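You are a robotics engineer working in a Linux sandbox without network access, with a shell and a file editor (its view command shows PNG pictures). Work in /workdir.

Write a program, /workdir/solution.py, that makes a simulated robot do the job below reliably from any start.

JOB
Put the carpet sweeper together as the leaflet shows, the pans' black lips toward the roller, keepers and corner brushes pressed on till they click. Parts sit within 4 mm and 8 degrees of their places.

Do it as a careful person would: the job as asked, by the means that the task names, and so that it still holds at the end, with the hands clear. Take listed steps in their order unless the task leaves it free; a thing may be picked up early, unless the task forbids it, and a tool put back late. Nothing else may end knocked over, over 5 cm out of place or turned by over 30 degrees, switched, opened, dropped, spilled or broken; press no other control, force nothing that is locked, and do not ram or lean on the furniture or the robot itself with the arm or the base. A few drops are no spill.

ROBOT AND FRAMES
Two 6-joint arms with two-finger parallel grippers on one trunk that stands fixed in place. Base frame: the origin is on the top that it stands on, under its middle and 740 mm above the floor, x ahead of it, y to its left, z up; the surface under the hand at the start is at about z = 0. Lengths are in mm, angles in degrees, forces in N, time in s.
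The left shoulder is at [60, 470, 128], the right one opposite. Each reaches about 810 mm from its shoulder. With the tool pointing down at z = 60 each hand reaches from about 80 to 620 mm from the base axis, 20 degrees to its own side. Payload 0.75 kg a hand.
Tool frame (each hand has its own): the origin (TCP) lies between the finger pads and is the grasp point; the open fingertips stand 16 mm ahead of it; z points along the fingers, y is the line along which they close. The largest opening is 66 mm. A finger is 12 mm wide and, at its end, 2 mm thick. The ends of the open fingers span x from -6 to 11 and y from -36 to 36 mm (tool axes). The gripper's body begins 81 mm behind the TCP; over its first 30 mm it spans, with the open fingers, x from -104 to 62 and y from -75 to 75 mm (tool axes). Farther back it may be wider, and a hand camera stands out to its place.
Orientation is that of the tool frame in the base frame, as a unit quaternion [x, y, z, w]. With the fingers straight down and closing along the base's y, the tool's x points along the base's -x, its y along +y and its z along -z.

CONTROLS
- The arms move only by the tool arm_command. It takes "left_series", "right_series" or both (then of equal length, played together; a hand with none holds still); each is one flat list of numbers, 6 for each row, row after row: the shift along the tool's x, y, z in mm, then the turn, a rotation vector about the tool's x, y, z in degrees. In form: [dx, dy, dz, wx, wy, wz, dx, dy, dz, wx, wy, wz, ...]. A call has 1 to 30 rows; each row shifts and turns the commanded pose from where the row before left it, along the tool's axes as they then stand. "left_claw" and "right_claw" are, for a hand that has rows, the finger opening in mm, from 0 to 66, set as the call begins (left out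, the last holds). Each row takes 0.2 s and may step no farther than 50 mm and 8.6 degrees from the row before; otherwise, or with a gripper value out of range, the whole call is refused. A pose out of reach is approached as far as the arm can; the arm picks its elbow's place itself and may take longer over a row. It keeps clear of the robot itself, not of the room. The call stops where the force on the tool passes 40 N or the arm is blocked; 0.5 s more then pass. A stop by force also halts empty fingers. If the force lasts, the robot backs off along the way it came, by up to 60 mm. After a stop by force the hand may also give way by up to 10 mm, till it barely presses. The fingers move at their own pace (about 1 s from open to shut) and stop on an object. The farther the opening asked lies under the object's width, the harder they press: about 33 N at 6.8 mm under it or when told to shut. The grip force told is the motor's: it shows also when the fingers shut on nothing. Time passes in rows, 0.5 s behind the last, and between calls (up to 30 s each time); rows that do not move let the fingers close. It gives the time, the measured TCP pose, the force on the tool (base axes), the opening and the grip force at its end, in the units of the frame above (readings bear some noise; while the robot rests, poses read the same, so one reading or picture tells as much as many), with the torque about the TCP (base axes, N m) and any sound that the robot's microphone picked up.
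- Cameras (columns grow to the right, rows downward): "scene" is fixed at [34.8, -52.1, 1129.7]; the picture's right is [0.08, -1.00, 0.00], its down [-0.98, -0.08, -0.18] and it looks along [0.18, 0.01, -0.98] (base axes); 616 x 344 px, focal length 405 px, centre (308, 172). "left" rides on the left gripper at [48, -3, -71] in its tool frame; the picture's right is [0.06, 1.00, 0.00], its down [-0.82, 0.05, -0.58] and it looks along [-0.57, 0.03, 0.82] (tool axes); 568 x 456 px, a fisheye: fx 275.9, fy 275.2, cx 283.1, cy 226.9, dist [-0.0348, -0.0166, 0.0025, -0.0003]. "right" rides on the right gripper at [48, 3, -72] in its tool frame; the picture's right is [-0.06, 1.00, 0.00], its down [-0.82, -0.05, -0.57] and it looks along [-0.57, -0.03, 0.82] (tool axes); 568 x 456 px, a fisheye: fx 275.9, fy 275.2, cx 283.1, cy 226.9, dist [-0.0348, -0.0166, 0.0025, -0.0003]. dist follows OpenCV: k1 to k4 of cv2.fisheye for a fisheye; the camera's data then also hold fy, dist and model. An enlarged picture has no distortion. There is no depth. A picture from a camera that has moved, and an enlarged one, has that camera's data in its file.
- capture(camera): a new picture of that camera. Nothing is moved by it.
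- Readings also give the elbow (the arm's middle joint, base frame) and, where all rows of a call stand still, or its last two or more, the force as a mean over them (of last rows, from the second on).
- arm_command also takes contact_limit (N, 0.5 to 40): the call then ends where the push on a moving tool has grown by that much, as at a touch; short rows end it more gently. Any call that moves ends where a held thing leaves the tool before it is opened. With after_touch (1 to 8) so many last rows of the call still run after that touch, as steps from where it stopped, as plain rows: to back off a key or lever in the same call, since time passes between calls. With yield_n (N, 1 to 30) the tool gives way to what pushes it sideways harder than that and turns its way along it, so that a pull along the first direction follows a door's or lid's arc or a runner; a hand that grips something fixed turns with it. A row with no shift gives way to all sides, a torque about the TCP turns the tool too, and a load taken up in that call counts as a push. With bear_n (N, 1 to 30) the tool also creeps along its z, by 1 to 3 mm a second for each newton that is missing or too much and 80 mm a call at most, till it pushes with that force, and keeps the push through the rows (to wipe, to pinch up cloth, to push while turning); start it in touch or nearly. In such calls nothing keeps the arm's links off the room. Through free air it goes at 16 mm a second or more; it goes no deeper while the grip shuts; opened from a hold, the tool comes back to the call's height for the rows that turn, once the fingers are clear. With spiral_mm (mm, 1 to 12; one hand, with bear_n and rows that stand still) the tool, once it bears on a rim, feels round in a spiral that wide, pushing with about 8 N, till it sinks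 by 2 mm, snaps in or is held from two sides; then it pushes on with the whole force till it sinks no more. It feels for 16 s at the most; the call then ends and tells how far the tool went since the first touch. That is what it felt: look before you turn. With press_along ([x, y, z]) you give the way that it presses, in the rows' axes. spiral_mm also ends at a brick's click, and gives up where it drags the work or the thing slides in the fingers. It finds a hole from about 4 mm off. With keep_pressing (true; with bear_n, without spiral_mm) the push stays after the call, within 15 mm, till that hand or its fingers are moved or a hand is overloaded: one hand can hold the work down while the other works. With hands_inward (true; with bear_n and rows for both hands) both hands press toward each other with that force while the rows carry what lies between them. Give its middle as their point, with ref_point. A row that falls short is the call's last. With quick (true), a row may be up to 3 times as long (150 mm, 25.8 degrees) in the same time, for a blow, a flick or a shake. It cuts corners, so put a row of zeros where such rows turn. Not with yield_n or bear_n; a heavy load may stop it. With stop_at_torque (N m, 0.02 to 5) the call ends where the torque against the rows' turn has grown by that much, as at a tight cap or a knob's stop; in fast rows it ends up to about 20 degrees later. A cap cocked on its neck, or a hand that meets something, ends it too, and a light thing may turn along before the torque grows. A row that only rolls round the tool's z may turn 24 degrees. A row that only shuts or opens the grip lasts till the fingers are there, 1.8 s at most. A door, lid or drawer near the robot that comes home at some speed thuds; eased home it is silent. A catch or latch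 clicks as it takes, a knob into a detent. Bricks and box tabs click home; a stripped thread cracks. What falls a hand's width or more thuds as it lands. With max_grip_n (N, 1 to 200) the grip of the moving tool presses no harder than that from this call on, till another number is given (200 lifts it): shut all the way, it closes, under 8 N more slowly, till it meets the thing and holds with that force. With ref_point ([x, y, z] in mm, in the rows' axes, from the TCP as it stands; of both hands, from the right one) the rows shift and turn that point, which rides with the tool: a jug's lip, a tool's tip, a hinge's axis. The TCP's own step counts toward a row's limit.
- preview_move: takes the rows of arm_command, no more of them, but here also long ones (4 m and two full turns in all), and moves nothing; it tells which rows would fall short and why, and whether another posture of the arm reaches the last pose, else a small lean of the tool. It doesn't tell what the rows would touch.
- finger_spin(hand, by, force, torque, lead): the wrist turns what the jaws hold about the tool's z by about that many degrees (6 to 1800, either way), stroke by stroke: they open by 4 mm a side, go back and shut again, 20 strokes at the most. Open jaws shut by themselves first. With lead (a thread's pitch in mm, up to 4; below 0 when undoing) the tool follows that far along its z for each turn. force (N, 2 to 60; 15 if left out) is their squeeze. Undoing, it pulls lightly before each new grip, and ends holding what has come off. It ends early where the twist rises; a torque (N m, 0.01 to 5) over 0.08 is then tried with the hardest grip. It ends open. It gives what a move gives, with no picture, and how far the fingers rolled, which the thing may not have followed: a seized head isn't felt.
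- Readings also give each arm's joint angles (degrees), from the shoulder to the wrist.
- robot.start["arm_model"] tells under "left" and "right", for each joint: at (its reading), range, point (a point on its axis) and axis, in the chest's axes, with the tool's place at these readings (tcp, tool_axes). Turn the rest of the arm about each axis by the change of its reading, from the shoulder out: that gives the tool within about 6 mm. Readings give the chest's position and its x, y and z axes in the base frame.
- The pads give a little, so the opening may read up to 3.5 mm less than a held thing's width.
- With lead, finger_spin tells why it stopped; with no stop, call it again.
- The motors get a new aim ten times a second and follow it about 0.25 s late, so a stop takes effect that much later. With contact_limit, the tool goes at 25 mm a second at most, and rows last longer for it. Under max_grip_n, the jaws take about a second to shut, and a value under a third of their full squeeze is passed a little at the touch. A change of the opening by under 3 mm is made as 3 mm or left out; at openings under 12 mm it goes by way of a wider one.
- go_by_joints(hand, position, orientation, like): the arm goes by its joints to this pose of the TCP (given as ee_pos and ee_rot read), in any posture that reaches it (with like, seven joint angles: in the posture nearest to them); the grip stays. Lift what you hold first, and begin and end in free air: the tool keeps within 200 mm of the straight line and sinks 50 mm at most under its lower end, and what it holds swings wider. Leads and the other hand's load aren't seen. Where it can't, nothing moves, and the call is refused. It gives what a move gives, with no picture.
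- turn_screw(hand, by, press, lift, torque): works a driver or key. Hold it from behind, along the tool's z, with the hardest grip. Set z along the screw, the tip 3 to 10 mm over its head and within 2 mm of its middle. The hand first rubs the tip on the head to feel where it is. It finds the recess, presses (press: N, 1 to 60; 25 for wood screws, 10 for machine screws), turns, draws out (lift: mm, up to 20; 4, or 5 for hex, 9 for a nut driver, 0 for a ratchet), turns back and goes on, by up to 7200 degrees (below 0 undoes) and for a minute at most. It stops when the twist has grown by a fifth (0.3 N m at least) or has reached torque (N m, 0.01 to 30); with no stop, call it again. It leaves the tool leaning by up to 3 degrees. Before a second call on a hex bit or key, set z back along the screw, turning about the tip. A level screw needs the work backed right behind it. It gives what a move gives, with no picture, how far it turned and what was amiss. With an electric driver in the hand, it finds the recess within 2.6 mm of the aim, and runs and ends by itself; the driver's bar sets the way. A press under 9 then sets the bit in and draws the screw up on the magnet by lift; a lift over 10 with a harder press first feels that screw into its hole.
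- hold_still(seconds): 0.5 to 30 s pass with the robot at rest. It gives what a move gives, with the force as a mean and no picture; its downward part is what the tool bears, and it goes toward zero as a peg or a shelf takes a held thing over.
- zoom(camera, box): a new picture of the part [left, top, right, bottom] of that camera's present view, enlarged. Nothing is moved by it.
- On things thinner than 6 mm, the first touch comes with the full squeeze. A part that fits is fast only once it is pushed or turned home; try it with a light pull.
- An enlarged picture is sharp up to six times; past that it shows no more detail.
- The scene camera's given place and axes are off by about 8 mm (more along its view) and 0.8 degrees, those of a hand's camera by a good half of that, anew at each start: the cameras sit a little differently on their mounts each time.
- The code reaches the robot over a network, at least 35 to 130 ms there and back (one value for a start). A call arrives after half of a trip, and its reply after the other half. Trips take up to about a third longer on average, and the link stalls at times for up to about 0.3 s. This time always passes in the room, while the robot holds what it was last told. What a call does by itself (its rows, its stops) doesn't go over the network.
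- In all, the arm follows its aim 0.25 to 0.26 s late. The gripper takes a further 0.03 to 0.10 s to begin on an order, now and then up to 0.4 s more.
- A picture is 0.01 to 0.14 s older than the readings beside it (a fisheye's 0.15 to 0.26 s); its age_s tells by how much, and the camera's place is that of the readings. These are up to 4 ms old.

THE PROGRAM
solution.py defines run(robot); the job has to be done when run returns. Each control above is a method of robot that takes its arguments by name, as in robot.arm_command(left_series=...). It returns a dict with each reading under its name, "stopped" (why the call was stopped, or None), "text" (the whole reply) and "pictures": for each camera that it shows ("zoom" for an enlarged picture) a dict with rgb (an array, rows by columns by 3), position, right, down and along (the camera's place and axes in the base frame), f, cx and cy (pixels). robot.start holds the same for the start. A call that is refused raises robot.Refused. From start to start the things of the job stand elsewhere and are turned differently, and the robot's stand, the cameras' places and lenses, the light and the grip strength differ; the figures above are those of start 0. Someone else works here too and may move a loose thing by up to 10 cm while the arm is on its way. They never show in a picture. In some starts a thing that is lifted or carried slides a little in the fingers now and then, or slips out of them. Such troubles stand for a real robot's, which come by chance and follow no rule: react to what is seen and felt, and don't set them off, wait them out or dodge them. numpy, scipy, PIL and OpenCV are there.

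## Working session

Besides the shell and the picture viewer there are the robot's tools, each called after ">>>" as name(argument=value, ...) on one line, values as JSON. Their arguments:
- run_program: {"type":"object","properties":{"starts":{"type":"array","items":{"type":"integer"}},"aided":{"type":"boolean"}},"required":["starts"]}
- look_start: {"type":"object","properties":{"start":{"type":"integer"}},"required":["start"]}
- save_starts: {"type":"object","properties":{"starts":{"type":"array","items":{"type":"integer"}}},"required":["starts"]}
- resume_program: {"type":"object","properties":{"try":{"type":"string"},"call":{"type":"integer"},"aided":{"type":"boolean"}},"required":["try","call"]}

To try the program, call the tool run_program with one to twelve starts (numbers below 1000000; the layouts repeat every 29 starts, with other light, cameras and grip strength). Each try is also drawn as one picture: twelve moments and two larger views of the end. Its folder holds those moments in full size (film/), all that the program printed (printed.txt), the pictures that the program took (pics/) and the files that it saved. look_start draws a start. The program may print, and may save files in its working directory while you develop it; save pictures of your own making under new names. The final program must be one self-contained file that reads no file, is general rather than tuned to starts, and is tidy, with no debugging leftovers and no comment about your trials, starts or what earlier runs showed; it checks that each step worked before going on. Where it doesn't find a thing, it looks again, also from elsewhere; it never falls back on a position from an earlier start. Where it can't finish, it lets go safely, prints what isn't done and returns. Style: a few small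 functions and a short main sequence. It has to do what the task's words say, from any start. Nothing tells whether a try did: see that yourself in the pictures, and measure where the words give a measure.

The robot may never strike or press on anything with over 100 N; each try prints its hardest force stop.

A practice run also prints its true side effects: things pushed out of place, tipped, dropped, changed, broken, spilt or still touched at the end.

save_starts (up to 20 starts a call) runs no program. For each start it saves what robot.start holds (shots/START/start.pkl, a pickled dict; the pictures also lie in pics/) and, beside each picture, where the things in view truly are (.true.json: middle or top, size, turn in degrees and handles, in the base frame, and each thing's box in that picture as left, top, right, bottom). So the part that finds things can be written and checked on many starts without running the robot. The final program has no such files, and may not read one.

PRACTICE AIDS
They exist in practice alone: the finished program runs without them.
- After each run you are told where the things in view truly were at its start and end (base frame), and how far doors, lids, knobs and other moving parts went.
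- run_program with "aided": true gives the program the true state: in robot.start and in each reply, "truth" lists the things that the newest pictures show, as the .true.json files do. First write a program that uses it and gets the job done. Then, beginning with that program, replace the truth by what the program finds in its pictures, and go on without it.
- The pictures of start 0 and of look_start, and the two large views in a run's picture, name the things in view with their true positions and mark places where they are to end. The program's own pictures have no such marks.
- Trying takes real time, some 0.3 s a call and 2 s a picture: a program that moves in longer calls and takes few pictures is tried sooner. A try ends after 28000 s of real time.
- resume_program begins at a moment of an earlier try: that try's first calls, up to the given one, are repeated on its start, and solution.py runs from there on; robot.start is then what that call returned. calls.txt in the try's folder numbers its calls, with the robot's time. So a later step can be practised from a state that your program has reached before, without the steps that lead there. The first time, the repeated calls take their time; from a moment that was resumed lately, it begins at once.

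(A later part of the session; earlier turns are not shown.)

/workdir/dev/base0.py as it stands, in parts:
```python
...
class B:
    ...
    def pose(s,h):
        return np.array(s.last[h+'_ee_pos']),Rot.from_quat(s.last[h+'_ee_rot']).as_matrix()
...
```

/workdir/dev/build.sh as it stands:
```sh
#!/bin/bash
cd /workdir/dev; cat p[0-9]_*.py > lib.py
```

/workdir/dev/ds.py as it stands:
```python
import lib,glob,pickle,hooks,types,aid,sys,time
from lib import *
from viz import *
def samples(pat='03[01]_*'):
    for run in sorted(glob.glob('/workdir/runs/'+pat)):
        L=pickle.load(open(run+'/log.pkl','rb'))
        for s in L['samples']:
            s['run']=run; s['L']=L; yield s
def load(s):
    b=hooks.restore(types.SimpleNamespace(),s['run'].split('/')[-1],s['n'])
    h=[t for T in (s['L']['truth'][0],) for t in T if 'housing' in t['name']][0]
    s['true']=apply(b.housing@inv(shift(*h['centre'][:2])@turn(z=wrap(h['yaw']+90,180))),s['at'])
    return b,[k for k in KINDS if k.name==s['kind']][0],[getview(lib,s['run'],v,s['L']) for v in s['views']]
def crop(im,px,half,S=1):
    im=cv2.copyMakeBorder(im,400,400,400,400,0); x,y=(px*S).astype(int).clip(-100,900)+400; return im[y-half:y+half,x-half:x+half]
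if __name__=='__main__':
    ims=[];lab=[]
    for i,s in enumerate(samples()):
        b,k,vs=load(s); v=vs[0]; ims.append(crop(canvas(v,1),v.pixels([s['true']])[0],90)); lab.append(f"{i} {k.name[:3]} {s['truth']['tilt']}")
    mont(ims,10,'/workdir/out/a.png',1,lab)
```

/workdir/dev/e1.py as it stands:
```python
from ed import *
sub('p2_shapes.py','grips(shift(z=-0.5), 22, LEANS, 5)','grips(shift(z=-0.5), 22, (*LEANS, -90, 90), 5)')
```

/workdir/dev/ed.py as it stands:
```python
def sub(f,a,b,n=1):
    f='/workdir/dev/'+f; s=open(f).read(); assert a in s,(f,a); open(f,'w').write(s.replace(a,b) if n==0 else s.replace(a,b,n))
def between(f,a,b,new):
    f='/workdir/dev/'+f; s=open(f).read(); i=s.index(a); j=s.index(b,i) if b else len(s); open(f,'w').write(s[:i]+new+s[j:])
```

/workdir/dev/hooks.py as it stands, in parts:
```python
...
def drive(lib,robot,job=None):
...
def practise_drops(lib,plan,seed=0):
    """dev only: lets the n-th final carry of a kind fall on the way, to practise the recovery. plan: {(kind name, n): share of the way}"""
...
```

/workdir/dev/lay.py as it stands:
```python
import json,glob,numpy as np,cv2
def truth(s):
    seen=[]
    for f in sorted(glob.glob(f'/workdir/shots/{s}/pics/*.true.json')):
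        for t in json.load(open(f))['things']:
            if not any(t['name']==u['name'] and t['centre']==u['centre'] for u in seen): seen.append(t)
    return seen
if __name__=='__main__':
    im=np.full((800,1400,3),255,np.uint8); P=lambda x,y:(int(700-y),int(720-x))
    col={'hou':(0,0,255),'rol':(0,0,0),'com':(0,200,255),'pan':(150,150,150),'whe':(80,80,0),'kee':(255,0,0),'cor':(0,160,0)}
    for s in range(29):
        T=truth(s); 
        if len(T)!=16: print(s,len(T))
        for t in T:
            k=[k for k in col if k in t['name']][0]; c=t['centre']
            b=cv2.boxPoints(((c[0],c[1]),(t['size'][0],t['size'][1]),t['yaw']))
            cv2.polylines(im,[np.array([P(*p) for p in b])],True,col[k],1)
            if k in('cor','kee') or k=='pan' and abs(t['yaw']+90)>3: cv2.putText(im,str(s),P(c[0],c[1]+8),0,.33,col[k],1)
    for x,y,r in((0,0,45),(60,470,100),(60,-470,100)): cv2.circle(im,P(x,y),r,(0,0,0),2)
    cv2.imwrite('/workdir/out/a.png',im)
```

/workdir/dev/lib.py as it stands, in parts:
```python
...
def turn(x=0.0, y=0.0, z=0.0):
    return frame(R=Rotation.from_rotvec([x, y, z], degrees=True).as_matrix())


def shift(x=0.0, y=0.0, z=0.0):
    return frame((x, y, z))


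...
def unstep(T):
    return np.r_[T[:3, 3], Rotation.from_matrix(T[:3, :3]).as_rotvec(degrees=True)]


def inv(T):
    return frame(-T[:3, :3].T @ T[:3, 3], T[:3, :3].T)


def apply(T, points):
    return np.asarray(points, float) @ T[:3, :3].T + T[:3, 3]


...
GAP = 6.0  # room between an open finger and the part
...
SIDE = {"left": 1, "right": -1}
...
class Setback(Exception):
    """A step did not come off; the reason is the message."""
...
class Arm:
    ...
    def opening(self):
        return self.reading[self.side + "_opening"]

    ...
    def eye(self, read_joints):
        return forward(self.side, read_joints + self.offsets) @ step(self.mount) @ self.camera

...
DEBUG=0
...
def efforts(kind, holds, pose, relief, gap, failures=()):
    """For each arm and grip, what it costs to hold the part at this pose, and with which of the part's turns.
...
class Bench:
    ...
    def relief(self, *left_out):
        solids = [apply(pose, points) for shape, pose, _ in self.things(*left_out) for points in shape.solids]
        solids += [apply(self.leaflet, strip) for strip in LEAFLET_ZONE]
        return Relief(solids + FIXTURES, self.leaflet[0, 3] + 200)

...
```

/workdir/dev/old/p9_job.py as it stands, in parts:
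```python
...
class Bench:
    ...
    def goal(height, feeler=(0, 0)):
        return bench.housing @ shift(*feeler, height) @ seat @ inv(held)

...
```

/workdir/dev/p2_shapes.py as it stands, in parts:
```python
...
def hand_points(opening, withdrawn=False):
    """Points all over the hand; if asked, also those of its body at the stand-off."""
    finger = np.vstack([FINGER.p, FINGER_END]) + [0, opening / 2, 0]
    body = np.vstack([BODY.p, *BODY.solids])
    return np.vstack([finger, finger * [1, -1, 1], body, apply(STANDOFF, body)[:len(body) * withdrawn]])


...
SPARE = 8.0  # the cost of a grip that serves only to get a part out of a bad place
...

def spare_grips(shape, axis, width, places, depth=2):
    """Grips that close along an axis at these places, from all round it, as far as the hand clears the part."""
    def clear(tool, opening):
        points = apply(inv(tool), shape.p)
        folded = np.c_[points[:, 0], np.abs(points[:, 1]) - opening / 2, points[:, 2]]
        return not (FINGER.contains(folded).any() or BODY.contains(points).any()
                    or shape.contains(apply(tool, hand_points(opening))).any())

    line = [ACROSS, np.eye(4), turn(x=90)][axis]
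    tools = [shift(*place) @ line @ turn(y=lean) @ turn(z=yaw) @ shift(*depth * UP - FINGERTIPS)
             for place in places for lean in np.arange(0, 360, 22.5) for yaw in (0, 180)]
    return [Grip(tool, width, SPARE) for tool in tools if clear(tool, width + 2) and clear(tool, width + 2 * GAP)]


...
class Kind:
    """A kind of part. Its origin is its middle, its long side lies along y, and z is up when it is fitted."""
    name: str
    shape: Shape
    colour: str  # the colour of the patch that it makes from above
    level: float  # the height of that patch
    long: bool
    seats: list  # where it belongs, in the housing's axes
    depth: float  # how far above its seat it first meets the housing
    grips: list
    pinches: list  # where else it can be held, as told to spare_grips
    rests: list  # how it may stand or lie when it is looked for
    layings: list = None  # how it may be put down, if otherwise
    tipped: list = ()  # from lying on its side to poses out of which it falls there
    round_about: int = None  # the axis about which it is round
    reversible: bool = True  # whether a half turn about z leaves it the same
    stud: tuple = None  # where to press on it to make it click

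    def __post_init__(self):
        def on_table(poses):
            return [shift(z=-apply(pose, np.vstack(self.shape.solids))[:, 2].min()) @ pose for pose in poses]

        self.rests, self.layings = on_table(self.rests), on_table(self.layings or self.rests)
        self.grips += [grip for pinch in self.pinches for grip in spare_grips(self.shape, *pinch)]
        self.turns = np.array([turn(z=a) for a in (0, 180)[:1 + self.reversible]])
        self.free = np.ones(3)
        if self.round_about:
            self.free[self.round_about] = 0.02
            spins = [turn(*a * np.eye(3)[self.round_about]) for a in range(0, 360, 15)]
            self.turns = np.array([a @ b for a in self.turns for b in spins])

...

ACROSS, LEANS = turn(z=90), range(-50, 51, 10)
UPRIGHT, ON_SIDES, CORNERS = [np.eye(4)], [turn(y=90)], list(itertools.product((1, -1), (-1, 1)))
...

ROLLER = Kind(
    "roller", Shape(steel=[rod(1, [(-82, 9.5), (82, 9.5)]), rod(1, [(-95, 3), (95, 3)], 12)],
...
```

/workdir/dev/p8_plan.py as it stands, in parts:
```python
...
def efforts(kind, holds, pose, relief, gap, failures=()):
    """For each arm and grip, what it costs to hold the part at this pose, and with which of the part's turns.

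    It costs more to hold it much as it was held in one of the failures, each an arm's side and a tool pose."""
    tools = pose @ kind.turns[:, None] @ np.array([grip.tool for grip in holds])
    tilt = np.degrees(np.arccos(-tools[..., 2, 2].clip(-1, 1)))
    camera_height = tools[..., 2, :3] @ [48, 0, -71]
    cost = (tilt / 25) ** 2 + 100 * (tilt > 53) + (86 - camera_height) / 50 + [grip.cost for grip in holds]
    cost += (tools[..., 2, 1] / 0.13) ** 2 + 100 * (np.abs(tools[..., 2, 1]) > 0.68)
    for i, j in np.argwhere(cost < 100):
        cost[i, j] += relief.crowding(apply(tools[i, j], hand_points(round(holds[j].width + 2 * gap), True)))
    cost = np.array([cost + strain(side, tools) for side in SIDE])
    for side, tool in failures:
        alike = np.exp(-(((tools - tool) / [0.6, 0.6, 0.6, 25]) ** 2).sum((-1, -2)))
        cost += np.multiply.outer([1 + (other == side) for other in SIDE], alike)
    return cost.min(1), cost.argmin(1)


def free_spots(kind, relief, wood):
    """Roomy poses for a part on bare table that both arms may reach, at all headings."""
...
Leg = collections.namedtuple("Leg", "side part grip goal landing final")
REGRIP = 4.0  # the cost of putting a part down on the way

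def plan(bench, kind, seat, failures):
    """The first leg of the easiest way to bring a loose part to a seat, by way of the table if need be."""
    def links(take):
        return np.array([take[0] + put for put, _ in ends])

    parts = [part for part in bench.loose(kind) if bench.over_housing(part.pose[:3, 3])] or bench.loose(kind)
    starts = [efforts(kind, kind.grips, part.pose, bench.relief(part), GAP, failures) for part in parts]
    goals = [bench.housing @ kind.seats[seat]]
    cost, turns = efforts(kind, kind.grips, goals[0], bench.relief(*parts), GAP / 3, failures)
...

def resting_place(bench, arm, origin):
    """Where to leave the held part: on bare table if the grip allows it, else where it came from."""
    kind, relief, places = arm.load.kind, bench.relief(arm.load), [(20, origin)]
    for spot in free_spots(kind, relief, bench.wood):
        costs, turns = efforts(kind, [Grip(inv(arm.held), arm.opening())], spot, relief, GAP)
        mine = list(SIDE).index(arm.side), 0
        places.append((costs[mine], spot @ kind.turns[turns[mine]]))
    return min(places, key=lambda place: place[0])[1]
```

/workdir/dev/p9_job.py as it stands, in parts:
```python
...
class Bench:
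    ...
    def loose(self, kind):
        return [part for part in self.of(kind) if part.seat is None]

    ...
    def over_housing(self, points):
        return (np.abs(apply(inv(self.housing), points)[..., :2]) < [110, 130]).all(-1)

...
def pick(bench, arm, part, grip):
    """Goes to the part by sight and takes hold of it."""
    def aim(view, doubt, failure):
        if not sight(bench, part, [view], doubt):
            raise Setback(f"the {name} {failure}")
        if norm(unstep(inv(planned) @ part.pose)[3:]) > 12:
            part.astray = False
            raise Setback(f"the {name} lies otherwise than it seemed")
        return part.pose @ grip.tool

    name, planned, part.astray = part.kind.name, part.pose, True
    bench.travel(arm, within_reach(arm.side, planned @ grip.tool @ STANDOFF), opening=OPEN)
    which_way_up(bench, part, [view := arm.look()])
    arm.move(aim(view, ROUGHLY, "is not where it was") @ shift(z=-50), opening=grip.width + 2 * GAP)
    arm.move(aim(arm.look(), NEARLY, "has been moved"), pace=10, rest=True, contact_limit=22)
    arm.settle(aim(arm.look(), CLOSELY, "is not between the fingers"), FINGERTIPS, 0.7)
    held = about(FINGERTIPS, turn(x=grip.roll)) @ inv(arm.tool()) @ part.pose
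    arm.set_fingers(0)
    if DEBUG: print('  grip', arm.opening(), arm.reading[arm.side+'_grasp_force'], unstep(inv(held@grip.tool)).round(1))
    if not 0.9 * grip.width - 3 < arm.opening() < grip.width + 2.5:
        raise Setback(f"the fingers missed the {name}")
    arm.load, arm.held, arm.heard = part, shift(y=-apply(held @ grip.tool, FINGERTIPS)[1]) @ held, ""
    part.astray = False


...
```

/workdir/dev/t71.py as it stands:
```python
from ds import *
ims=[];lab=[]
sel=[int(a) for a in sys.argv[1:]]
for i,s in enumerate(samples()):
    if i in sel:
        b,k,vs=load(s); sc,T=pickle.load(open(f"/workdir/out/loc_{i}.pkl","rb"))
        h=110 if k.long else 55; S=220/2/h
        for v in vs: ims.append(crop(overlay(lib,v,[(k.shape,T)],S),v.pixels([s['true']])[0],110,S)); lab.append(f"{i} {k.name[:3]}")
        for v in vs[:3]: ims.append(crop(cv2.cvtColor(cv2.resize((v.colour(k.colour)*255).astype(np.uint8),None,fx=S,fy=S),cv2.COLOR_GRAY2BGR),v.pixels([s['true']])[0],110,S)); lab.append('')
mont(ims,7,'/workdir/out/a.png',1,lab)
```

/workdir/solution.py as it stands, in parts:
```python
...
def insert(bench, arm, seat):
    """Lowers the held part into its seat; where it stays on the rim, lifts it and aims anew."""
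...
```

```bash
cd /workdir/dev; export OMP_NUM_THREADS=1 OPENBLAS_NUM_THREADS=1; python t71.py 19 20 21; cat > t77.py <<'EOF'
from ds import *
# how often a brush lying in a wheel well can be gripped
s=list(samples())[52]; b,k,vs=load(s); b.parts=[p for p in b.parts if p.seat is not None]
rel=b.relief()
for x in (0,40,68):
  for y in (111,108):
    out=[]
    for yaw in range(0,180,15):
        P=b.housing@shift(x,y,15)@turn(z=yaw)@turn(x=90)
        c,t=efforts(k,k.grips,P,rel,GAP); out.append(round(c.min()))
    print(x,y,out)
EOF
python t77.py
```

```text
0 111 [103, 102, 102, 103, 103, 103, 103, 103, 103, 103, 103, 103]
0 108 [102, 102, 102, 102, 103, 103, 103, 103, 103, 103, 103, 103]
40 111 [103, 103, 103, 104, 104, 104, 104, 104, 104, 105, 104, 104]
40 108 [103, 103, 103, 103, 104, 104, 104, 104, 104, 104, 104, 104]
68 111 [104, 104, 104, 106, 106, 106, 106, 107, 107, 107, 105, 104]
68 108 [104, 104, 104, 105, 105, 105, 105, 107, 107, 107, 106, 104]
```

View /workdir/out/a.png

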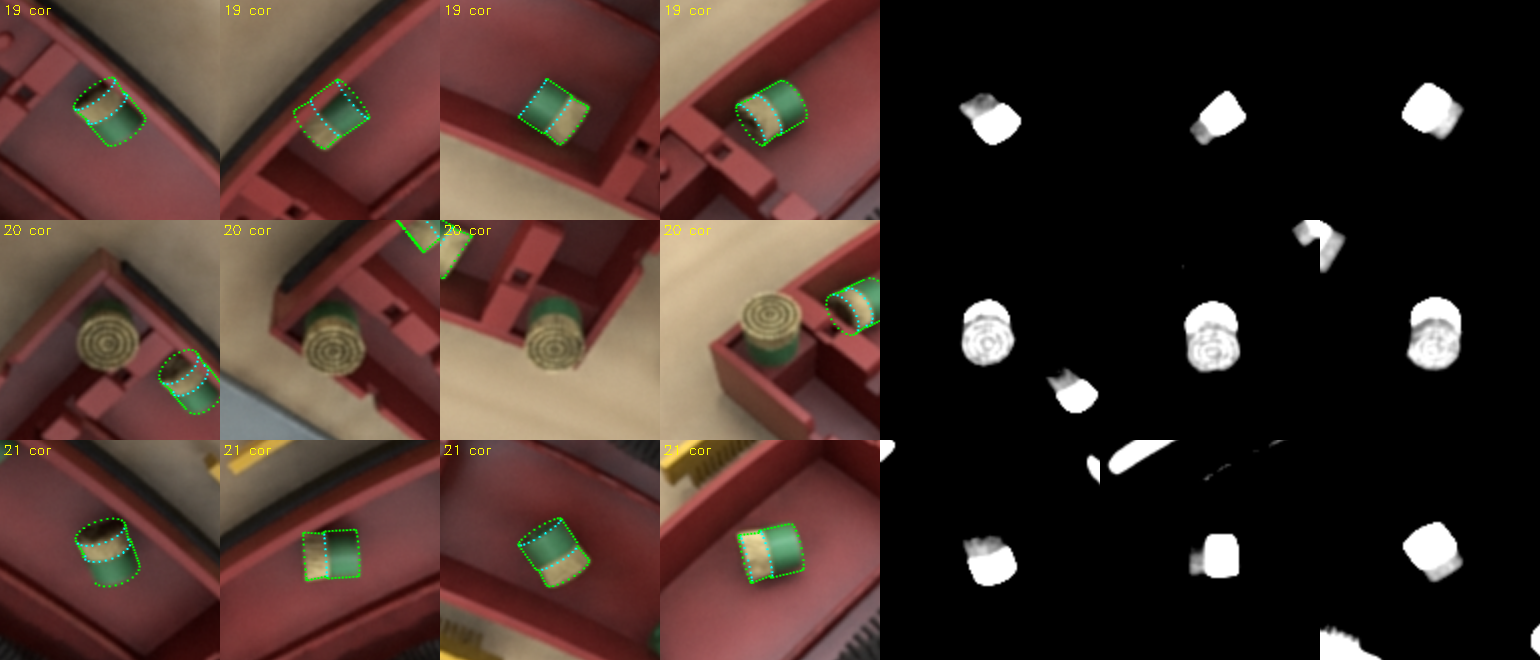

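```bash
cd /workdir/dev; export OMP_NUM_THREADS=1 OPENBLAS_NUM_THREADS=1; python - <<'EOF'
from ed import *
sub('p2_shapes.py','def spare_grips(shape, axis, width, places, depth=2):','def spare_grips(shape, line, width, places, depth=2):')
sub('p2_shapes.py','"""Grips that close along an axis at these places, from all round it,','"""Grips that close along the y of a pose at these places, from all round that line,')
sub('p2_shapes.py','    line = [ACROSS, np.eye(4), turn(x=90)][axis]\n','')
sub('p2_shapes.py','ACROSS, LEANS = turn(z=90), range(-50, 51, 10)','ACROSS, ALONG, THROUGH, LEANS = turn(z=90), np.eye(4), turn(x=90), range(-50, 51, 10)')
import re
f='/workdir/dev/p2_shapes.py'; s=open(f).read(); i=s.index('ROLLER = Kind(')
t=re.sub(r'([\[ ])\(([012]), ([\d.]+), (\[\(|box)',lambda m:f"{m[1]}({['ACROSS','ALONG','THROUGH'][int(m[2])]}, {m[3]}, {m[4]}",s[i:])
open(f,'w').write(s[:i]+t)
sub('p2_shapes.py','''[(ALONG, 22, [(0, 0, -2)]), (THROUGH, 23, [(0, 0, 0)])], UPRIGHT''','''[(turn(x=a), 22 + 9 * abs(np.sin(np.radians(2 * a))), [(0, 0, 0)], 0) for a in range(0, 180, 15)],
    UPRIGHT''')
sub('p2_shapes.py','''    pinches: list  # where else it can be held, as told to spare_grips
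''','''    pinches: list  # where else it can be held, as told to spare_grips
''')
sub('p2_shapes.py','''        self.grips += [grip for pinch in self.pinches for grip in spare_grips(self.shape, *pinch)]
''','')
between('p8_plan.py','def plan(','def resting_place','''def easiest_leg(bench, parts, holds, seat, failures):
    """The cost of the easiest way to bring one of the parts to a seat, by way of the table if need be, and its first leg."""
    def links(take):
        return np.array([take[0] + put for put, _ in ends])

    kind, goals = parts[0].kind, [seat]
    starts = [efforts(kind, holds, part.pose, bench.relief(part), GAP, failures) for part in parts]
    cost, turns = efforts(kind, holds, seat, bench.relief(*parts), GAP / 3, failures)
    ends = [(cost + [100 * (grip.cost >= SPARE) for grip in holds], turns)]
    lands = [0]  # for each goal, the one in which the part ends when it is let go there
    if min(links(start).min() for start in starts) > REGRIP + 1:
        relief = bench.relief()
        goals += free_spots(kind, relief, bench.wood)
        tips = [(j, goal @ tip) for j, goal in enumerate(goals) if abs(goal[2, 2]) < 0.1 for tip in kind.tipped]
        lands = [*range(len(goals)), *(j for j, _ in tips)]
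        goals += [goal for _, goal in tips]
        ends += [efforts(kind, holds, goal, relief, GAP) for goal in goals[1:]]
    between = np.array([links(ends[j]).min((1, 2)) for j in lands]) + REGRIP
    onward = np.r_[0, between[1:, 0]]
    onward = np.minimum(onward, (between + onward).min(1))
    total = np.array([links(start) for start in starts]) + onward[:, None, None]
    i, j, arm, g = np.unravel_index(total.argmin(), total.shape)
    first, last = kind.turns[starts[i][1][arm, g]], kind.turns[ends[j][1][arm, g]]
    if DEBUG: print(' plan', list(SIDE)[arm], g, holds[g].width, 'cost', round(starts[i][0][arm,g],1), round(ends[j][0][arm,g],1), round(onward[j],1), 'to', unstep(goals[j]).round())
    grip, spin = holds[g]._replace(tool=first @ holds[g].tool), last @ inv(first)
    return total.min(), Leg(list(SIDE)[arm], parts[i], grip, goals[j] @ spin, goals[lands[j]] @ spin, j == 0)


def plan(bench, kind, seat, failures):
    """The next leg on the way to fill a seat; a part that lies on the housing goes first."""
    parts = [part for part in bench.loose(kind) if bench.over_housing(part.pose[:3, 3])] or bench.loose(kind)
    cost, leg = easiest_leg(bench, parts, kind.grips, bench.housing @ kind.seats[seat], failures)
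    if cost > 2 * SPARE + 3 * REGRIP:
        holds = kind.grips + [grip for pinch in kind.pinches for grip in spare_grips(kind.shape, *pinch)]
        cost, leg = easiest_leg(bench, parts, holds, bench.housing @ kind.seats[seat], failures)
    if cost >= 100:
        leg.part.astray = True
        raise Setback(f"there is no way to take hold of the {kind.name} where it lies")
    return leg


''')
sub('p8_plan.py','''        cost[i, j] += relief.crowding(apply(tools[i, j], hand_points(round(holds[j].width + 2 * gap), True)))
''','''        hand = hand_points(round(holds[j].width + 2 * gap), True)
        crowding = relief.crowding(apply(tools[i, j], hand))
        if crowding >= 100 and holds[j].cost >= SPARE:  # as a last resort the fingers' edges may graze something
            crowding = 30 + relief.crowding(apply(tools[i, j], hand * [0.65, 1, 1] + [1, 0, -1]))
        cost[i, j] += crowding
''')
sub('p9_job.py','''    if not 0.9 * grip.width - 3 < arm.opening() < grip.width + 2.5:''','''    if not -0.1 * grip.width - 3 < (arm.opening() - grip.width) / (1 + (grip.cost >= SPARE)) < 2.5:''')
sub('t77.py','efforts(k,k.grips,','efforts(k,H,'); sub('t77.py','rel=b.relief()','rel=b.relief(); H=k.grips+[g for p in k.pinches for g in spare_grips(k.shape,*p)]; print(len(H))')
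EOF
./build.sh; sed -n '/^ROLLER/,$p' p2_shapes.py; time python t77.py
```

```text
ROLLER = Kind(
    "roller", Shape(steel=[rod(1, [(-82, 9.5), (82, 9.5)]), rod(1, [(-95, 3), (95, 3)], 12)],
                    bristles=[rod(1, [(-77.5, 20.7), (77.5, 20.7)])]),
    "bristles", 32, True, [shift(z=37.8)], 9.2, grips(shift(z=-9) @ ACROSS, 42, LEANS, 5, slides=(28,)),
    [(ACROSS, 42, [(0, 0, 0), (0, 55, 0)], 8)], UPRIGHT, round_about=1)
COMB = Kind(
    "comb", Shape(yellow=[box((-2.5, 2.5), (-95, 95), (-7.7, 9.2)), box((-2.5, 2.5), (-15, 15), (9.2, 24.5)),
                          box((-1.75, 1.75), (-80, 80), (-24.5, -7.7))]),
    "yellow", 35, True, [shift(x, 0, 35.2) for x in (30, -30)], 16.5,
    grips(shift(z=12.5) @ ACROSS, 5, LEANS, 5) + grips(shift(z=12.5), 30, (-52, -45, 45, 52), 5, slides=(-2, 2), cost=4),
    [(ACROSS, 5, [(0, 0, 16), (0, 40, 2), (0, 80, 2), (0, 0, -15), (0, 50, -15)]), (ALONG, 30, [(0, 0, 16)]),
     (THROUGH, 33.7, [(0, 45, -7.6)], 1.5), (THROUGH, 17, [(0, 88, 0.7)], 1.5)],
    UPRIGHT + ON_SIDES, ON_SIDES, [about((2.5, 0, 24.5), turn(y=50)), about((1.75, 0, -24.5), turn(y=-50))])
PAN = Kind(
    "pan", Shape(white=[box((-31, 31), (-82.5, 82.5), (8.5, 11.5)), box((-3.8, 3.8), (-24.5, 24.5), (11.5, 26)),
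                        box((28, 31), (-82.5, 82.5), (-26, 8.5)), box((-31, 28), (79, 82.5), (-25, 8.5)),
                        box((-31, 28), (-82.5, -79), (-25, 8.5))],
                 dark=[box((-29.7, -20), (-80, 80), (11.5, 11.9))]),
    "white", 40, True, [turn(z=a) @ shift(73, 0, 30) for a in (0, 180)], 40, grips(shift(z=15) @ ACROSS, 7.6, LEANS, 5),
    [(ACROSS, 7.6, [(0, 0, 19)]), (ALONG, 49, [(0, 0, 18)]), (ALONG, 3.5, box((-17, 12), (-80.7, 80.7), (-12,))),
     (ACROSS, 3, box((29.5,), (-45, 0, 45), (-14,))), (THROUGH, 3, box((-18,), (-45, 0, 45), (10,)))],
    UPRIGHT, UPRIGHT + ON_SIDES + [turn(y=-90)], reversible=False)
BRUSH = Kind(
    "corner brush", Shape(1.5, TUFTS, olive=[rod(2, [(-11.5, 11), (2.5, 11)]), rod(2, [(2.5, 10), (11.5, 11.2)])]),
    "olive", 18, False, [shift(92.5 * x, 111 * y, 49.2) for x, y in CORNERS], 11,
    grips(shift(z=-0.5), 22, (*LEANS, -90, 90), 5) + grips(turn(y=180), 22, (-45, 0, 45), 5, cost=3),
    [(turn(x=a), 22 + 9 * abs(np.sin(np.radians(2 * a))), [(0, 0, 0)], 0) for a in range(0, 180, 15)],
    UPRIGHT + [turn(x=90)], round_about=2, reversible=False, stud=(0, 0, 11.5))
WHEEL = Kind(
    "wheel", Shape(2.0, dark=[rod(1, [(-7, 23.5), (-5.5, 25), (5.5, 25), (7, 23.5)])],
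                   white=[rod(1, [(-7.5, 17), (7.5, 17)]), rod(1, [(-13.5, 5), (-11.5, 7), (11.5, 7), (13.5, 5)], 12)],
                   steel=[rod(1, [(-21, 3), (21, 3)], 12)]),
    "dark", 36, False, [shift(52 * x, 111 * y, 36) for x, y in CORNERS], 15,
    grips(shift(z=13), 14, (0,)) + grips(shift(z=-4) @ ACROSS, 50, LEANS, 5, cost=3),
    [(ACROSS, 50, [(0, 0, 0)], 3)], UPRIGHT + [turn(x=56)], round_about=1)
KEEPER = Kind(
    "keeper", Shape(blue=[box((-6, 6), (-88, 88), (-2.1, 2.8)), box((-5.75, 5.75), (-16, 16), (2.8, 11.5))]
                    + mirrored(rod(2, [(-11.5, 2), (-2.1, 2.7)], 16) + [0, 80, 0])),
    "blue", 14, True, [shift(0, y, 47.3) @ turn(z=90) for y in (90, -90)], 9.4,
    grips(shift(z=4) @ ACROSS, 11.5, LEANS, 5) + grips(shift(z=4.5), 32, (-90, -45, 45, 90), 5, cost=6)
    + grips(shift(-3, 0, 0.3) @ turn(y=90) @ ACROSS, 5, (0,), slides=(30,), rolls=(-18, 0, 18), cost=3)
    + grips(shift(z=4.5) @ turn(y=180) @ ACROSS, 12, (-15, 0, 15), 5),
    [(ACROSS, 12, [(0, 0, 5), (0, 30, 0), (0, 60, 0)]), (ALONG, 32, [(0, 0, 7)]), (THROUGH, 5, [(0, 30, 0.3), (0, 60, 0.3)])],
    UPRIGHT + ON_SIDES, tipped=[about((6, 0, 11.5), turn(y=50))], stud=(0, 0, 11.5))
KINDS = [ROLLER, COMB, PAN, BRUSH, WHEEL, KEEPER]  # in the leaflet's order
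416
0 111 [40, 40, 40, 40, 40, 40, 40, 40, 40, 40, 40, 40]
0 108 [40, 40, 41, 40, 41, 40, 39, 40, 41, 40, 41, 40]
40 111 [41, 41, 41, 41, 41, 41, 40, 40, 41, 41, 41, 41]
40 108 [41, 41, 41, 41, 41, 41, 40, 41, 41, 41, 41, 41]
68 111 [104, 104, 104, 106, 106, 106, 106, 107, 107, 107, 105, 104]
68 108 [104, 104, 104, 105, 105, 105, 105, 107, 107, 107, 106, 104]
real	0m20.286s
user	0m20.172s
sys	0m0.104s
```

```bash
cd /workdir/dev; export OMP_NUM_THREADS=1 OPENBLAS_NUM_THREADS=1; timeout 570 python t19.py $(seq 0 2 28) > /workdir/out/l0.txt 2>&1 & timeout 570 python t19.py $(seq 1 2 27) > /workdir/out/l1.txt 2>&1; wait; sort -n /workdir/out/l[01].txt
cat > dropdriver.py <<'EOF'
import sys; sys.path.insert(0,'/workdir/dev')
import hooks,lib,numpy as np
lib.DEBUG=1; lib.checkpoint=hooks.checkpoint
def run(robot):
    rng=np.random.default_rng(int(abs(robot.start['left_ee_pos'][0]*10)))
    plan={(k,n):rng.uniform(.45,1.1) for k,n in [('roller',1),('comb',rng.integers(1,3)),('pan',rng.integers(1,3)),('corner brush',1),('corner brush',4),('wheel',1),('wheel',4),('keeper',1)]}
    hooks.practise_drops(lib,plan)
    hooks.drive(lib,robot)
EOF
cp dropdriver.py ../solution.py
```

```text
0 | ro L10 | co L20 L10 | pa R20 R10 | co R10 R0>L10 R10 R30 | wh R0 R0>L0 R0 R0>L0 | ke L0 L10>R0 5
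1 | ro L0 | co L10 L10 | pa R20 R10 | co R10 L30 R0 R30 | wh R0 R0>L0 R0 R0>L0 | ke L10 R0 4
2 | ro L0 | co L10 L10 | pa R20 R0 | co R10 R0>L10 R10 R20 | wh R0 R0>L0 R0 R0>L0 | ke L0 L10>R0 5
3 | ro L0 | co L10 L10 | pa R20 R10 | co R10 R0>L10 R10 R20 | wh R0 R0>L0 R0 R0>L0 | ke L10 L18*>R45* 6
4 | ro L0 | co L20 L10 | pa R20 R10 | co R10 R0>L10 R10 R30 | wh R0 R0>L0 R0 R0>L0 | ke L0 L18/0*>R45* 6
5 | ro L0 | co L20 L10 | pa R20 R10 | co R10 L30 R0 R20 | wh R0 R0>L0 R0 R0>L0 | ke L0 L0>R0 4
6 | ro L0 | co L0 L0 | pa R20 R10 | co R0 L10 R0 R30 | wh R0 R0>L0 R0 R0>L0 | ke L10 L10 3
7 | ro L0 | co L10 L10 | pa R20 R0 | co R10 L10 R10 L20 | wh R0/15 R0>L0 R0 R0>L0 | ke L0 L20 5
8 | ro L0 | co L20 L10 | pa R20 R10 | co R10 L10 R0 R20 | wh R0 R0>L0 R0 R0>L0 | ke L0 L0>R0 3
9 | ro L0 | co L20 L10 | pa R20 R10 | co R10 L10 R10 R20 | wh R0 R0>L0 R0 R0>L0 | ke L0 L15/42>R45* 5
10 | ro L0 | co L0 L0 | pa R20 R10 | co R0 R0>L0 R10 R30 | wh R0 R0>L0 R0 R0>L0 | ke L0 L30 4
11 | ro L20 | co L30 L30 | pa R0 R0 | co R0 R20 R10 R10 | wh R0 R0/15 R0 R0 | ke L20 L0>R0 2
12 | ro L0 | co L10 L10 | pa R20 R10 | co R10 L20 R0 R30 | wh R0 R0>L0 R0 R0>L0 | ke L0 L10>R0 3
13 | ro L30 | co L40 L30 | pa R10 R0 | co R0 R20 R0 R10 | wh R0 R0/30 R0 R0/15 | ke L20 R20 3
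14 | ro L0 | co L10 L10 | pa R30 R10 | co R10 R0>L0 R0 R30 | wh R0/15 R0>L0 R0 R0>L0 | ke L0 L10>R10 4
15 | ro L20 | co L30 L20 | pa R0 R0 | co R0 R20 R10 R10 | wh R0 R0/30 R0 R0/15 | ke L10 L0>R0 2
16 | ro L0 | co L20 L10 | pa R20 R10 | co R10 R0>L10 R10 R30 | wh R0 R0>L0 R0 R0>L0 | ke L0 L20>R0 4
17 | ro L10 | co L20 L20 | pa R0 R0 | co R0 R20 R20 R20 | wh R0 R0/15 R15/0 R15 | ke L10 L10>R10 2
18 | ro L0 | co L10 L10 | pa R20 R0 | co R0 L10 R10 R20 | wh R0 R0>L0 R0 R0>L0 | ke L0 L0>R0 3
19 | ro L0 | co L10 L0 | pa R20 R10 | co R10 L10 R0 R30 | wh R0 R0>L0 R0 R0>L0 | ke L0 L30 4
20 | ro L10 | co L20 L20 | pa R20 R10 | co R10 L30 R0 R20 | wh R0 R0>L0 R0 R0/30 | ke L0 L0>R0 3
21 | ro L0 | co L10 L10 | pa R20 R0 | co R10 L10 R0 R20 | wh R0 R0>L0 R0 R0>L0 | ke L0 L10>R0 4
22 | ro L0 | co L20 L20 | pa R20 R0 | co R10 R10>L10 R10 R20 | wh R0 R0>L0 R0 R0/30 | ke L0 L10>R0 4
23 | ro L0 | co L10 L0 | pa R30 R20 | co R10 L10 R0 R40 | wh R0/15 R0>L0 R0 R0>L0 | ke L0 L20 4
24 | ro L20 | co L30 L30 | pa R0 R0 | co R10 R20 R10 R20 | wh R0 R0/15 R0 R15 | ke L10 L0>R0 4
25 | ro L0 | co L0 L0 | pa R20 R10 | co R10 L10 R0 R30 | wh R0 R0>L0 R0 R0>L0 | ke L0 L20 3
26 | ro L0 | co L10 L0 | pa R20 R0 | co R10 R0>L0 R10 R30 | wh R0 R0>L15/0 R0 R0>L15/0 | ke L0 R10 4
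27 | ro L20 | co L30 L30 | pa R0 R0 | co R0 R20 R10 R10 | wh R0 R0/15 R0 R0/15 | ke L20 L0>R0 2
28 | ro L0 | co L10 L0 | pa R30 R20 | co R10 L20 R0 R30 | wh R0/15 R0>L0 R0 R0>L0 | ke L0 L45* 4
```

>>> run_program(starts=[38,6], aided=true)

```text
start 38: the program ran to its end; ended at 1997 s after 919 calls; force stops 0; side effects: none; picture: runs/033_start38/film.png
truly, at the start (base frame, mm): carpet sweeper housing middle [338.0, -5.0, 24.0], turned -90.0 degrees; brush roller middle [468.0, 300.0, 29.0], turned -90.0 degrees; sweeper comb middle [403.0, 300.0, 31.0], turned -90.0 degrees; dust pan middle [286.0, -511.0, 26.0], turned -169.0 degrees; sweeper wheel middle [309.0, -214.0, 31.0], turned -90.0 degrees; sweeper wheel middle [309.0, -278.0, 31.0], turned -90.0 degrees; sweeper comb middle [358.0, 300.0, 31.0], turned -90.0 degrees; dust pan middle [388.0, -310.0, 30.0], turned -90.0 degrees; sweeper wheel middle [309.0, -342.0, 31.0], turned -90.0 degrees; sweeper wheel middle [309.0, -406.0, 31.0], turned -90.0 degrees; axle keeper middle [223.0, 168.0, 15.0], turned 106.0 degrees; corner brush middle [500.0, -95.0, 12.0], turned 96.0 degrees; corner brush middle [200.0, -164.0, 12.0], turned -5.0 degrees; axle keeper middle [185.0, 326.0, 12.0], turned -14.0 degrees; corner brush middle [136.0, -44.0, 12.0], turned 134.0 degrees; corner brush middle [152.0, -301.0, 12.0], turned -16.0 degrees
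truly, at the end (base frame, mm): carpet sweeper housing middle [338.0, -5.0, 24.0], turned -90.0 degrees; brush roller middle [339.0, -7.0, 38.0], turned -90.0 degrees; sweeper comb middle [308.0, -5.0, 35.0], turned 90.0 degrees; dust pan middle [265.0, -6.0, 31.0], turned 90.0 degrees; sweeper wheel middle [390.0, 107.0, 36.0], turned -89.0 degrees; sweeper wheel middle [390.0, -116.0, 36.0], turned -90.0 degrees; sweeper comb middle [368.0, -6.0, 35.0], turned -90.0 degrees; dust pan middle [410.0, -6.0, 31.0], turned -90.0 degrees; sweeper wheel middle [286.0, 106.0, 36.0], turned 90.0 degrees; sweeper wheel middle [286.0, -115.0, 36.0], turned 90.0 degrees; axle keeper middle [338.0, 85.0, 48.0], turned 90.0 degrees; corner brush middle [246.0, -116.0, 50.0], turned 13.0 degrees; corner brush middle [430.0, 106.0, 50.0], turned -57.0 degrees; axle keeper middle [338.0, -95.0, 48.0], turned -90.0 degrees; corner brush middle [431.0, -116.0, 50.0], turned 58.0 degrees; corner brush middle [245.0, 106.0, 50.0], turned -29.0 degrees
roller: dropped for practice
comb: the fingers missed the comb
comb: dropped for practice
pan: dropped for practice
corner brush: dropped for practice
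corner brush: dropped for practice
wheel: dropped for practice
wheel: dropped for practice
wheel: stopped in row 20 (left hand): the held thing left the tool; the commande
keeper: dropped for practice
keeper: the keeper lies otherwise than it seemed
The sweeper is put together.
 919 calls

start 6: the program ran to its end; ended at 3751 s after 966 calls; force stops 0; side effects: none; picture: runs/033_start6/film.png
truly, at the start (base frame, mm): carpet sweeper housing middle [265.0, 54.0, 24.0], turned -94.0 degrees; brush roller middle [417.0, 350.0, 29.0], turned -90.0 degrees; sweeper comb middle [353.0, 350.0, 31.0], turned -90.0 degrees; dust pan middle [425.0, -260.0, 30.0], turned -90.0 degrees; sweeper wheel middle [259.0, -164.0, 31.0], turned -90.0 degrees; sweeper wheel middle [259.0, -228.0, 31.0], turned -90.0 degrees; sweeper comb middle [308.0, 350.0, 31.0], turned -90.0 degrees; dust pan middle [338.0, -260.0, 30.0], turned -90.0 degrees; sweeper wheel middle [259.0, -292.0, 31.0], turned -90.0 degrees; sweeper wheel middle [259.0, -356.0, 31.0], turned -90.0 degrees; axle keeper middle [72.0, 269.0, 12.0], turned -160.0 degrees; corner brush middle [430.0, 41.0, 12.0], turned 2.0 degrees; corner brush middle [221.0, -444.0, 12.0], turned -118.0 degrees; axle keeper middle [201.0, 350.0, 18.0], turned 0.0 degrees; corner brush middle [69.0, -207.0, 12.0], turned -149.0 degrees; corner brush middle [30.0, -100.0, 12.0], turned -160.0 degrees
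truly, at the end (base frame, mm): carpet sweeper housing middle [265.0, 54.0, 24.0], turned -94.0 degrees; brush roller middle [266.0, 53.0, 38.0], turned -95.0 degrees; sweeper comb middle [236.0, 55.0, 35.0], turned 86.0 degrees; dust pan middle [339.0, 47.0, 31.0], turned -95.0 degrees; sweeper wheel middle [259.0, -164.0, 31.0], turned -90.0 degrees; sweeper wheel middle [259.0, -228.0, 31.0], turned -90.0 degrees; sweeper comb middle [295.0, 50.0, 35.0], turned 85.0 degrees; dust pan middle [90.0, -55.0, 31.0], turned -89.0 degrees; sweeper wheel middle [259.0, -292.0, 31.0], turned -90.0 degrees; sweeper wheel middle [259.0, -356.0, 31.0], turned -90.0 degrees; axle keeper middle [72.0, 269.0, 12.0], turned -160.0 degrees; corner brush middle [468.0, 65.0, 11.0], turned 19.0 degrees; corner brush middle [221.0, -444.0, 12.0], turned -118.0 degrees; axle keeper middle [200.0, 350.0, 18.0], turned 0.0 degrees; corner brush middle [69.0, -207.0, 12.0], turned -149.0 degrees; corner brush middle [30.0, -100.0, 12.0], turned -160.0 degrees
roller: dropped for practice
comb: dropped for practice
pan: dropped for practice
pan: there is no way to take hold of the pan where it lies
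pan: there is no way to take hold of the pan where it lies
pan: the pan is not between the fingers
pan: there is no way to take hold of the pan where it lies
pan: there is no way to take hold of the pan where it lies
pan: there is no way to take hold of the pan where it lies
pan: there is no way to take hold of the pan where it lies
pan: there is no way to take hold of the pan where it lies
pan: there is no way to take hold of the pan where it lies
pan: stopped in row 10 (right hand): the arm was blocked (upper arm on something
pan: stopped in row 7 (right hand): the arm was blocked (upper arm on something
pan: stopped in row 10 (right hand): the arm was blocked (upper arm on something
Stopped: a pan was not found
Not done: pan 2, corner brush 1, corner brush 2, corner brush 3, corner brush 4,
 966 calls
```

```bash
cd /workdir; grep -n "" runs/033_start6/out.txt | sed -n '/^[0-9]*:pan 0/,$p' | grep -v "  housing\|  part\|  left" | cut -c1-190 | head -90
```

```text
111:pan 0 194
112: plan right 18 7.6 cost 0.7 1.0 0.0 to [344.  45.  30.  -0.   0.  -5.]
116:  grip 7.0 33.3 [-0.  -0.  -0.4  0.2 -0.1  0.2]
117:DROP pan 205
118:  setback dropped for practice
119:pan: dropped for practice; trying again
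120:pan 0 211
122: examine pan [357.  10. 110.] 0.65 [445. -51.  25.  28. 150.  -7.] 222
124: examine pan [445. -51.  25.] 0.46 [444. -51.  24.  28. 151.  -7.] 233
125:pan 0 233
126: plan right 3 7.6 cost 1.4 1.8 0.0 to [343.  44.  30.  -0.   0.  -5.]
130:  grip 7.0 33.1 [ 0.1  0.4 -0.5 -0.  -0.5 -0.3]
131:  held 6.8
134:  held 6.8
137:  hover [-0.1 -0.2 42.4 -0.4  0.3 -0. ]
138:  down [ 0.4  0.6  0.4 -0.2  0.3 -0.1] [-0.6, -1.3, 4.1]
139:  held 6.8
142:  seat [ 0.9  0.2  0.1 -0.   0.4 -0.2]
146:pan 1 254
147: plan left 21 7.6 cost 244.4 4.4 0.0 to [197.  56.  30.  -0.   0. 175.]
148: plan left 21 7.6 cost 244.4 4.4 0.0 to [197.  56.  30.  -0.   0. 175.]
149:pan: there is no way to take hold of the pan where it lies; trying again
150:pan 1 254
152: examine pan [444. -51.  24.] 0.25 [450. -37.  23.  28. 152.  -7.] 263
153:pan 1 263
155:leaflet 0.23 [415.  31.  -0.]
156: spot pan 0.1 [572.0, -142.0, 30.0]
157: spot pan 0.15 [439.0, -49.0, 30.0]
158: spot pan 0.11 [524.0, 168.0, 30.0]
159: spot pan 0.04 [624.0, -135.0, 30.0]
160: spot pan 0.1 [394.0, 242.0, 30.0]
161: spot pan 0.06 [552.0, 94.0, 30.0]
162: spot pan 0.14 [332.0, 236.0, 30.0]
163: spot pan 0.06 [519.0, 226.0, 30.0]
164: spot pan 0.05 [238.0, 232.0, 30.0]
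165: spot pan 0.05 [563.0, 234.0, 30.0]
166: spot pan 0.04 [596.0, 34.0, 30.0]
167: spot pan 0.05 [453.0, 230.0, 30.0]
168: spot pan 0.13 [447.0, 298.0, 30.0]
169: spot pan 0.06 [415.0, 655.0, 30.0]
170: spot pan 0.09 [185.0, 299.0, 30.0]
171: spot pan 0.01 [244.0, 642.0, 30.0]
172: spot corner brush 0.76 [35.0, -101.0, 14.0]
173: spot corner brush 0.73 [72.0, -209.0, 15.0]
174: spot corner brush 0.66 [222.0, -446.0, 15.0]
175: spot corner brush 0.72 [473.0, 62.0, 14.0]
176: spot wheel 0.65 [260.0, -360.0, 30.0]
177: spot wheel 0.65 [261.0, -295.0, 31.0]
178: spot wheel 0.54 [261.0, -168.0, 31.0]
179: spot wheel 0.01 [510.0, -586.0, 29.0]
180: spot wheel 0.59 [261.0, -231.0, 31.0]
181: spot keeper 0.68 [207.0, 349.0, 17.0]
182: spot keeper 0.77 [78.0, 266.0, 14.0]
183: examine pan [ 572. -142.   30.] 0.5 [443. -52.  25.  28. 149.  -7.] 313
185: examine pan [443. -52.  25.] 0.06 [ 395.  -29.   17.  103. -146.  -11.] 323
187: examine pan [439. -49.  30.] 0.28 [442. -51.  23. 165. -30.  47.] 332
188:pan 1 332
189: plan right 9 7.6 cost 247.7 3.5 0.0 to [197.  56.  30.   0.   0. 175.]
190: plan right 78 3.5 cost 8.9 11.3 190.3 to [103. -85.  31. 127.  -0. 127.]
191:pan: there is no way to take hold of the pan where it lies; trying again
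192:pan 1 332
194: examine pan [442. -51.  23.] 0.23 [438. -68.  23.  28. 152.  -7.] 341
195:pan 1 341
197:leaflet 0.52 [564.  52.  -0.]
198: spot pan 0.11 [572.0, -141.0, 30.0]
199: spot pan 0.17 [440.0, -48.0, 30.0]
200: spot pan 0.05 [622.0, -130.0, 30.0]
201: spot pan 0.06 [552.0, 144.0, 30.0]
202: spot pan 0.04 [390.0, 224.0, 30.0]
203: spot pan 0.08 [445.0, 296.0, 30.0]
204: spot pan 0.16 [189.0, -213.0, 30.0]
205: spot pan 0.16 [320.0, 246.0, 30.0]
206: spot pan 0.07 [524.0, 169.0, 30.0]
207: spot pan 0.04 [583.0, 6.0, 30.0]
208: spot pan 0.04 [554.0, 87.0, 30.0]
209: spot pan 0.08 [233.0, 233.0, 30.0]
210: spot pan 0.06 [509.0, -18.0, 30.0]
211: spot pan 0.03 [167.0, 298.0, 30.0]
212: spot pan 0.05 [648.0, -73.0, 30.0]
213: spot pan 0.01 [224.0, 645.0, 30.0]
214: spot corner brush 0.7 [472.0, 62.0, 15.0]
215: spot corner brush 0.65 [223.0, -445.0, 15.0]
216: spot corner brush 0.6 [33.0, -103.0, 15.0]
217: spot corner brush 0.57 [72.0, -208.0, 16.0]
218: spot wheel 0.51 [260.0, -295.0, 30.0]
219: spot wheel 0.55 [260.0, -360.0, 29.0]
220: spot wheel 0.17 [578.0, -576.0, 19.0]
221: spot wheel 0.52 [261.0, -167.0, 30.0]
222: spot wheel 0.56 [261.0, -231.0, 31.0]
223: spot keeper 0.69 [206.0, 348.0, 17.0]
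```

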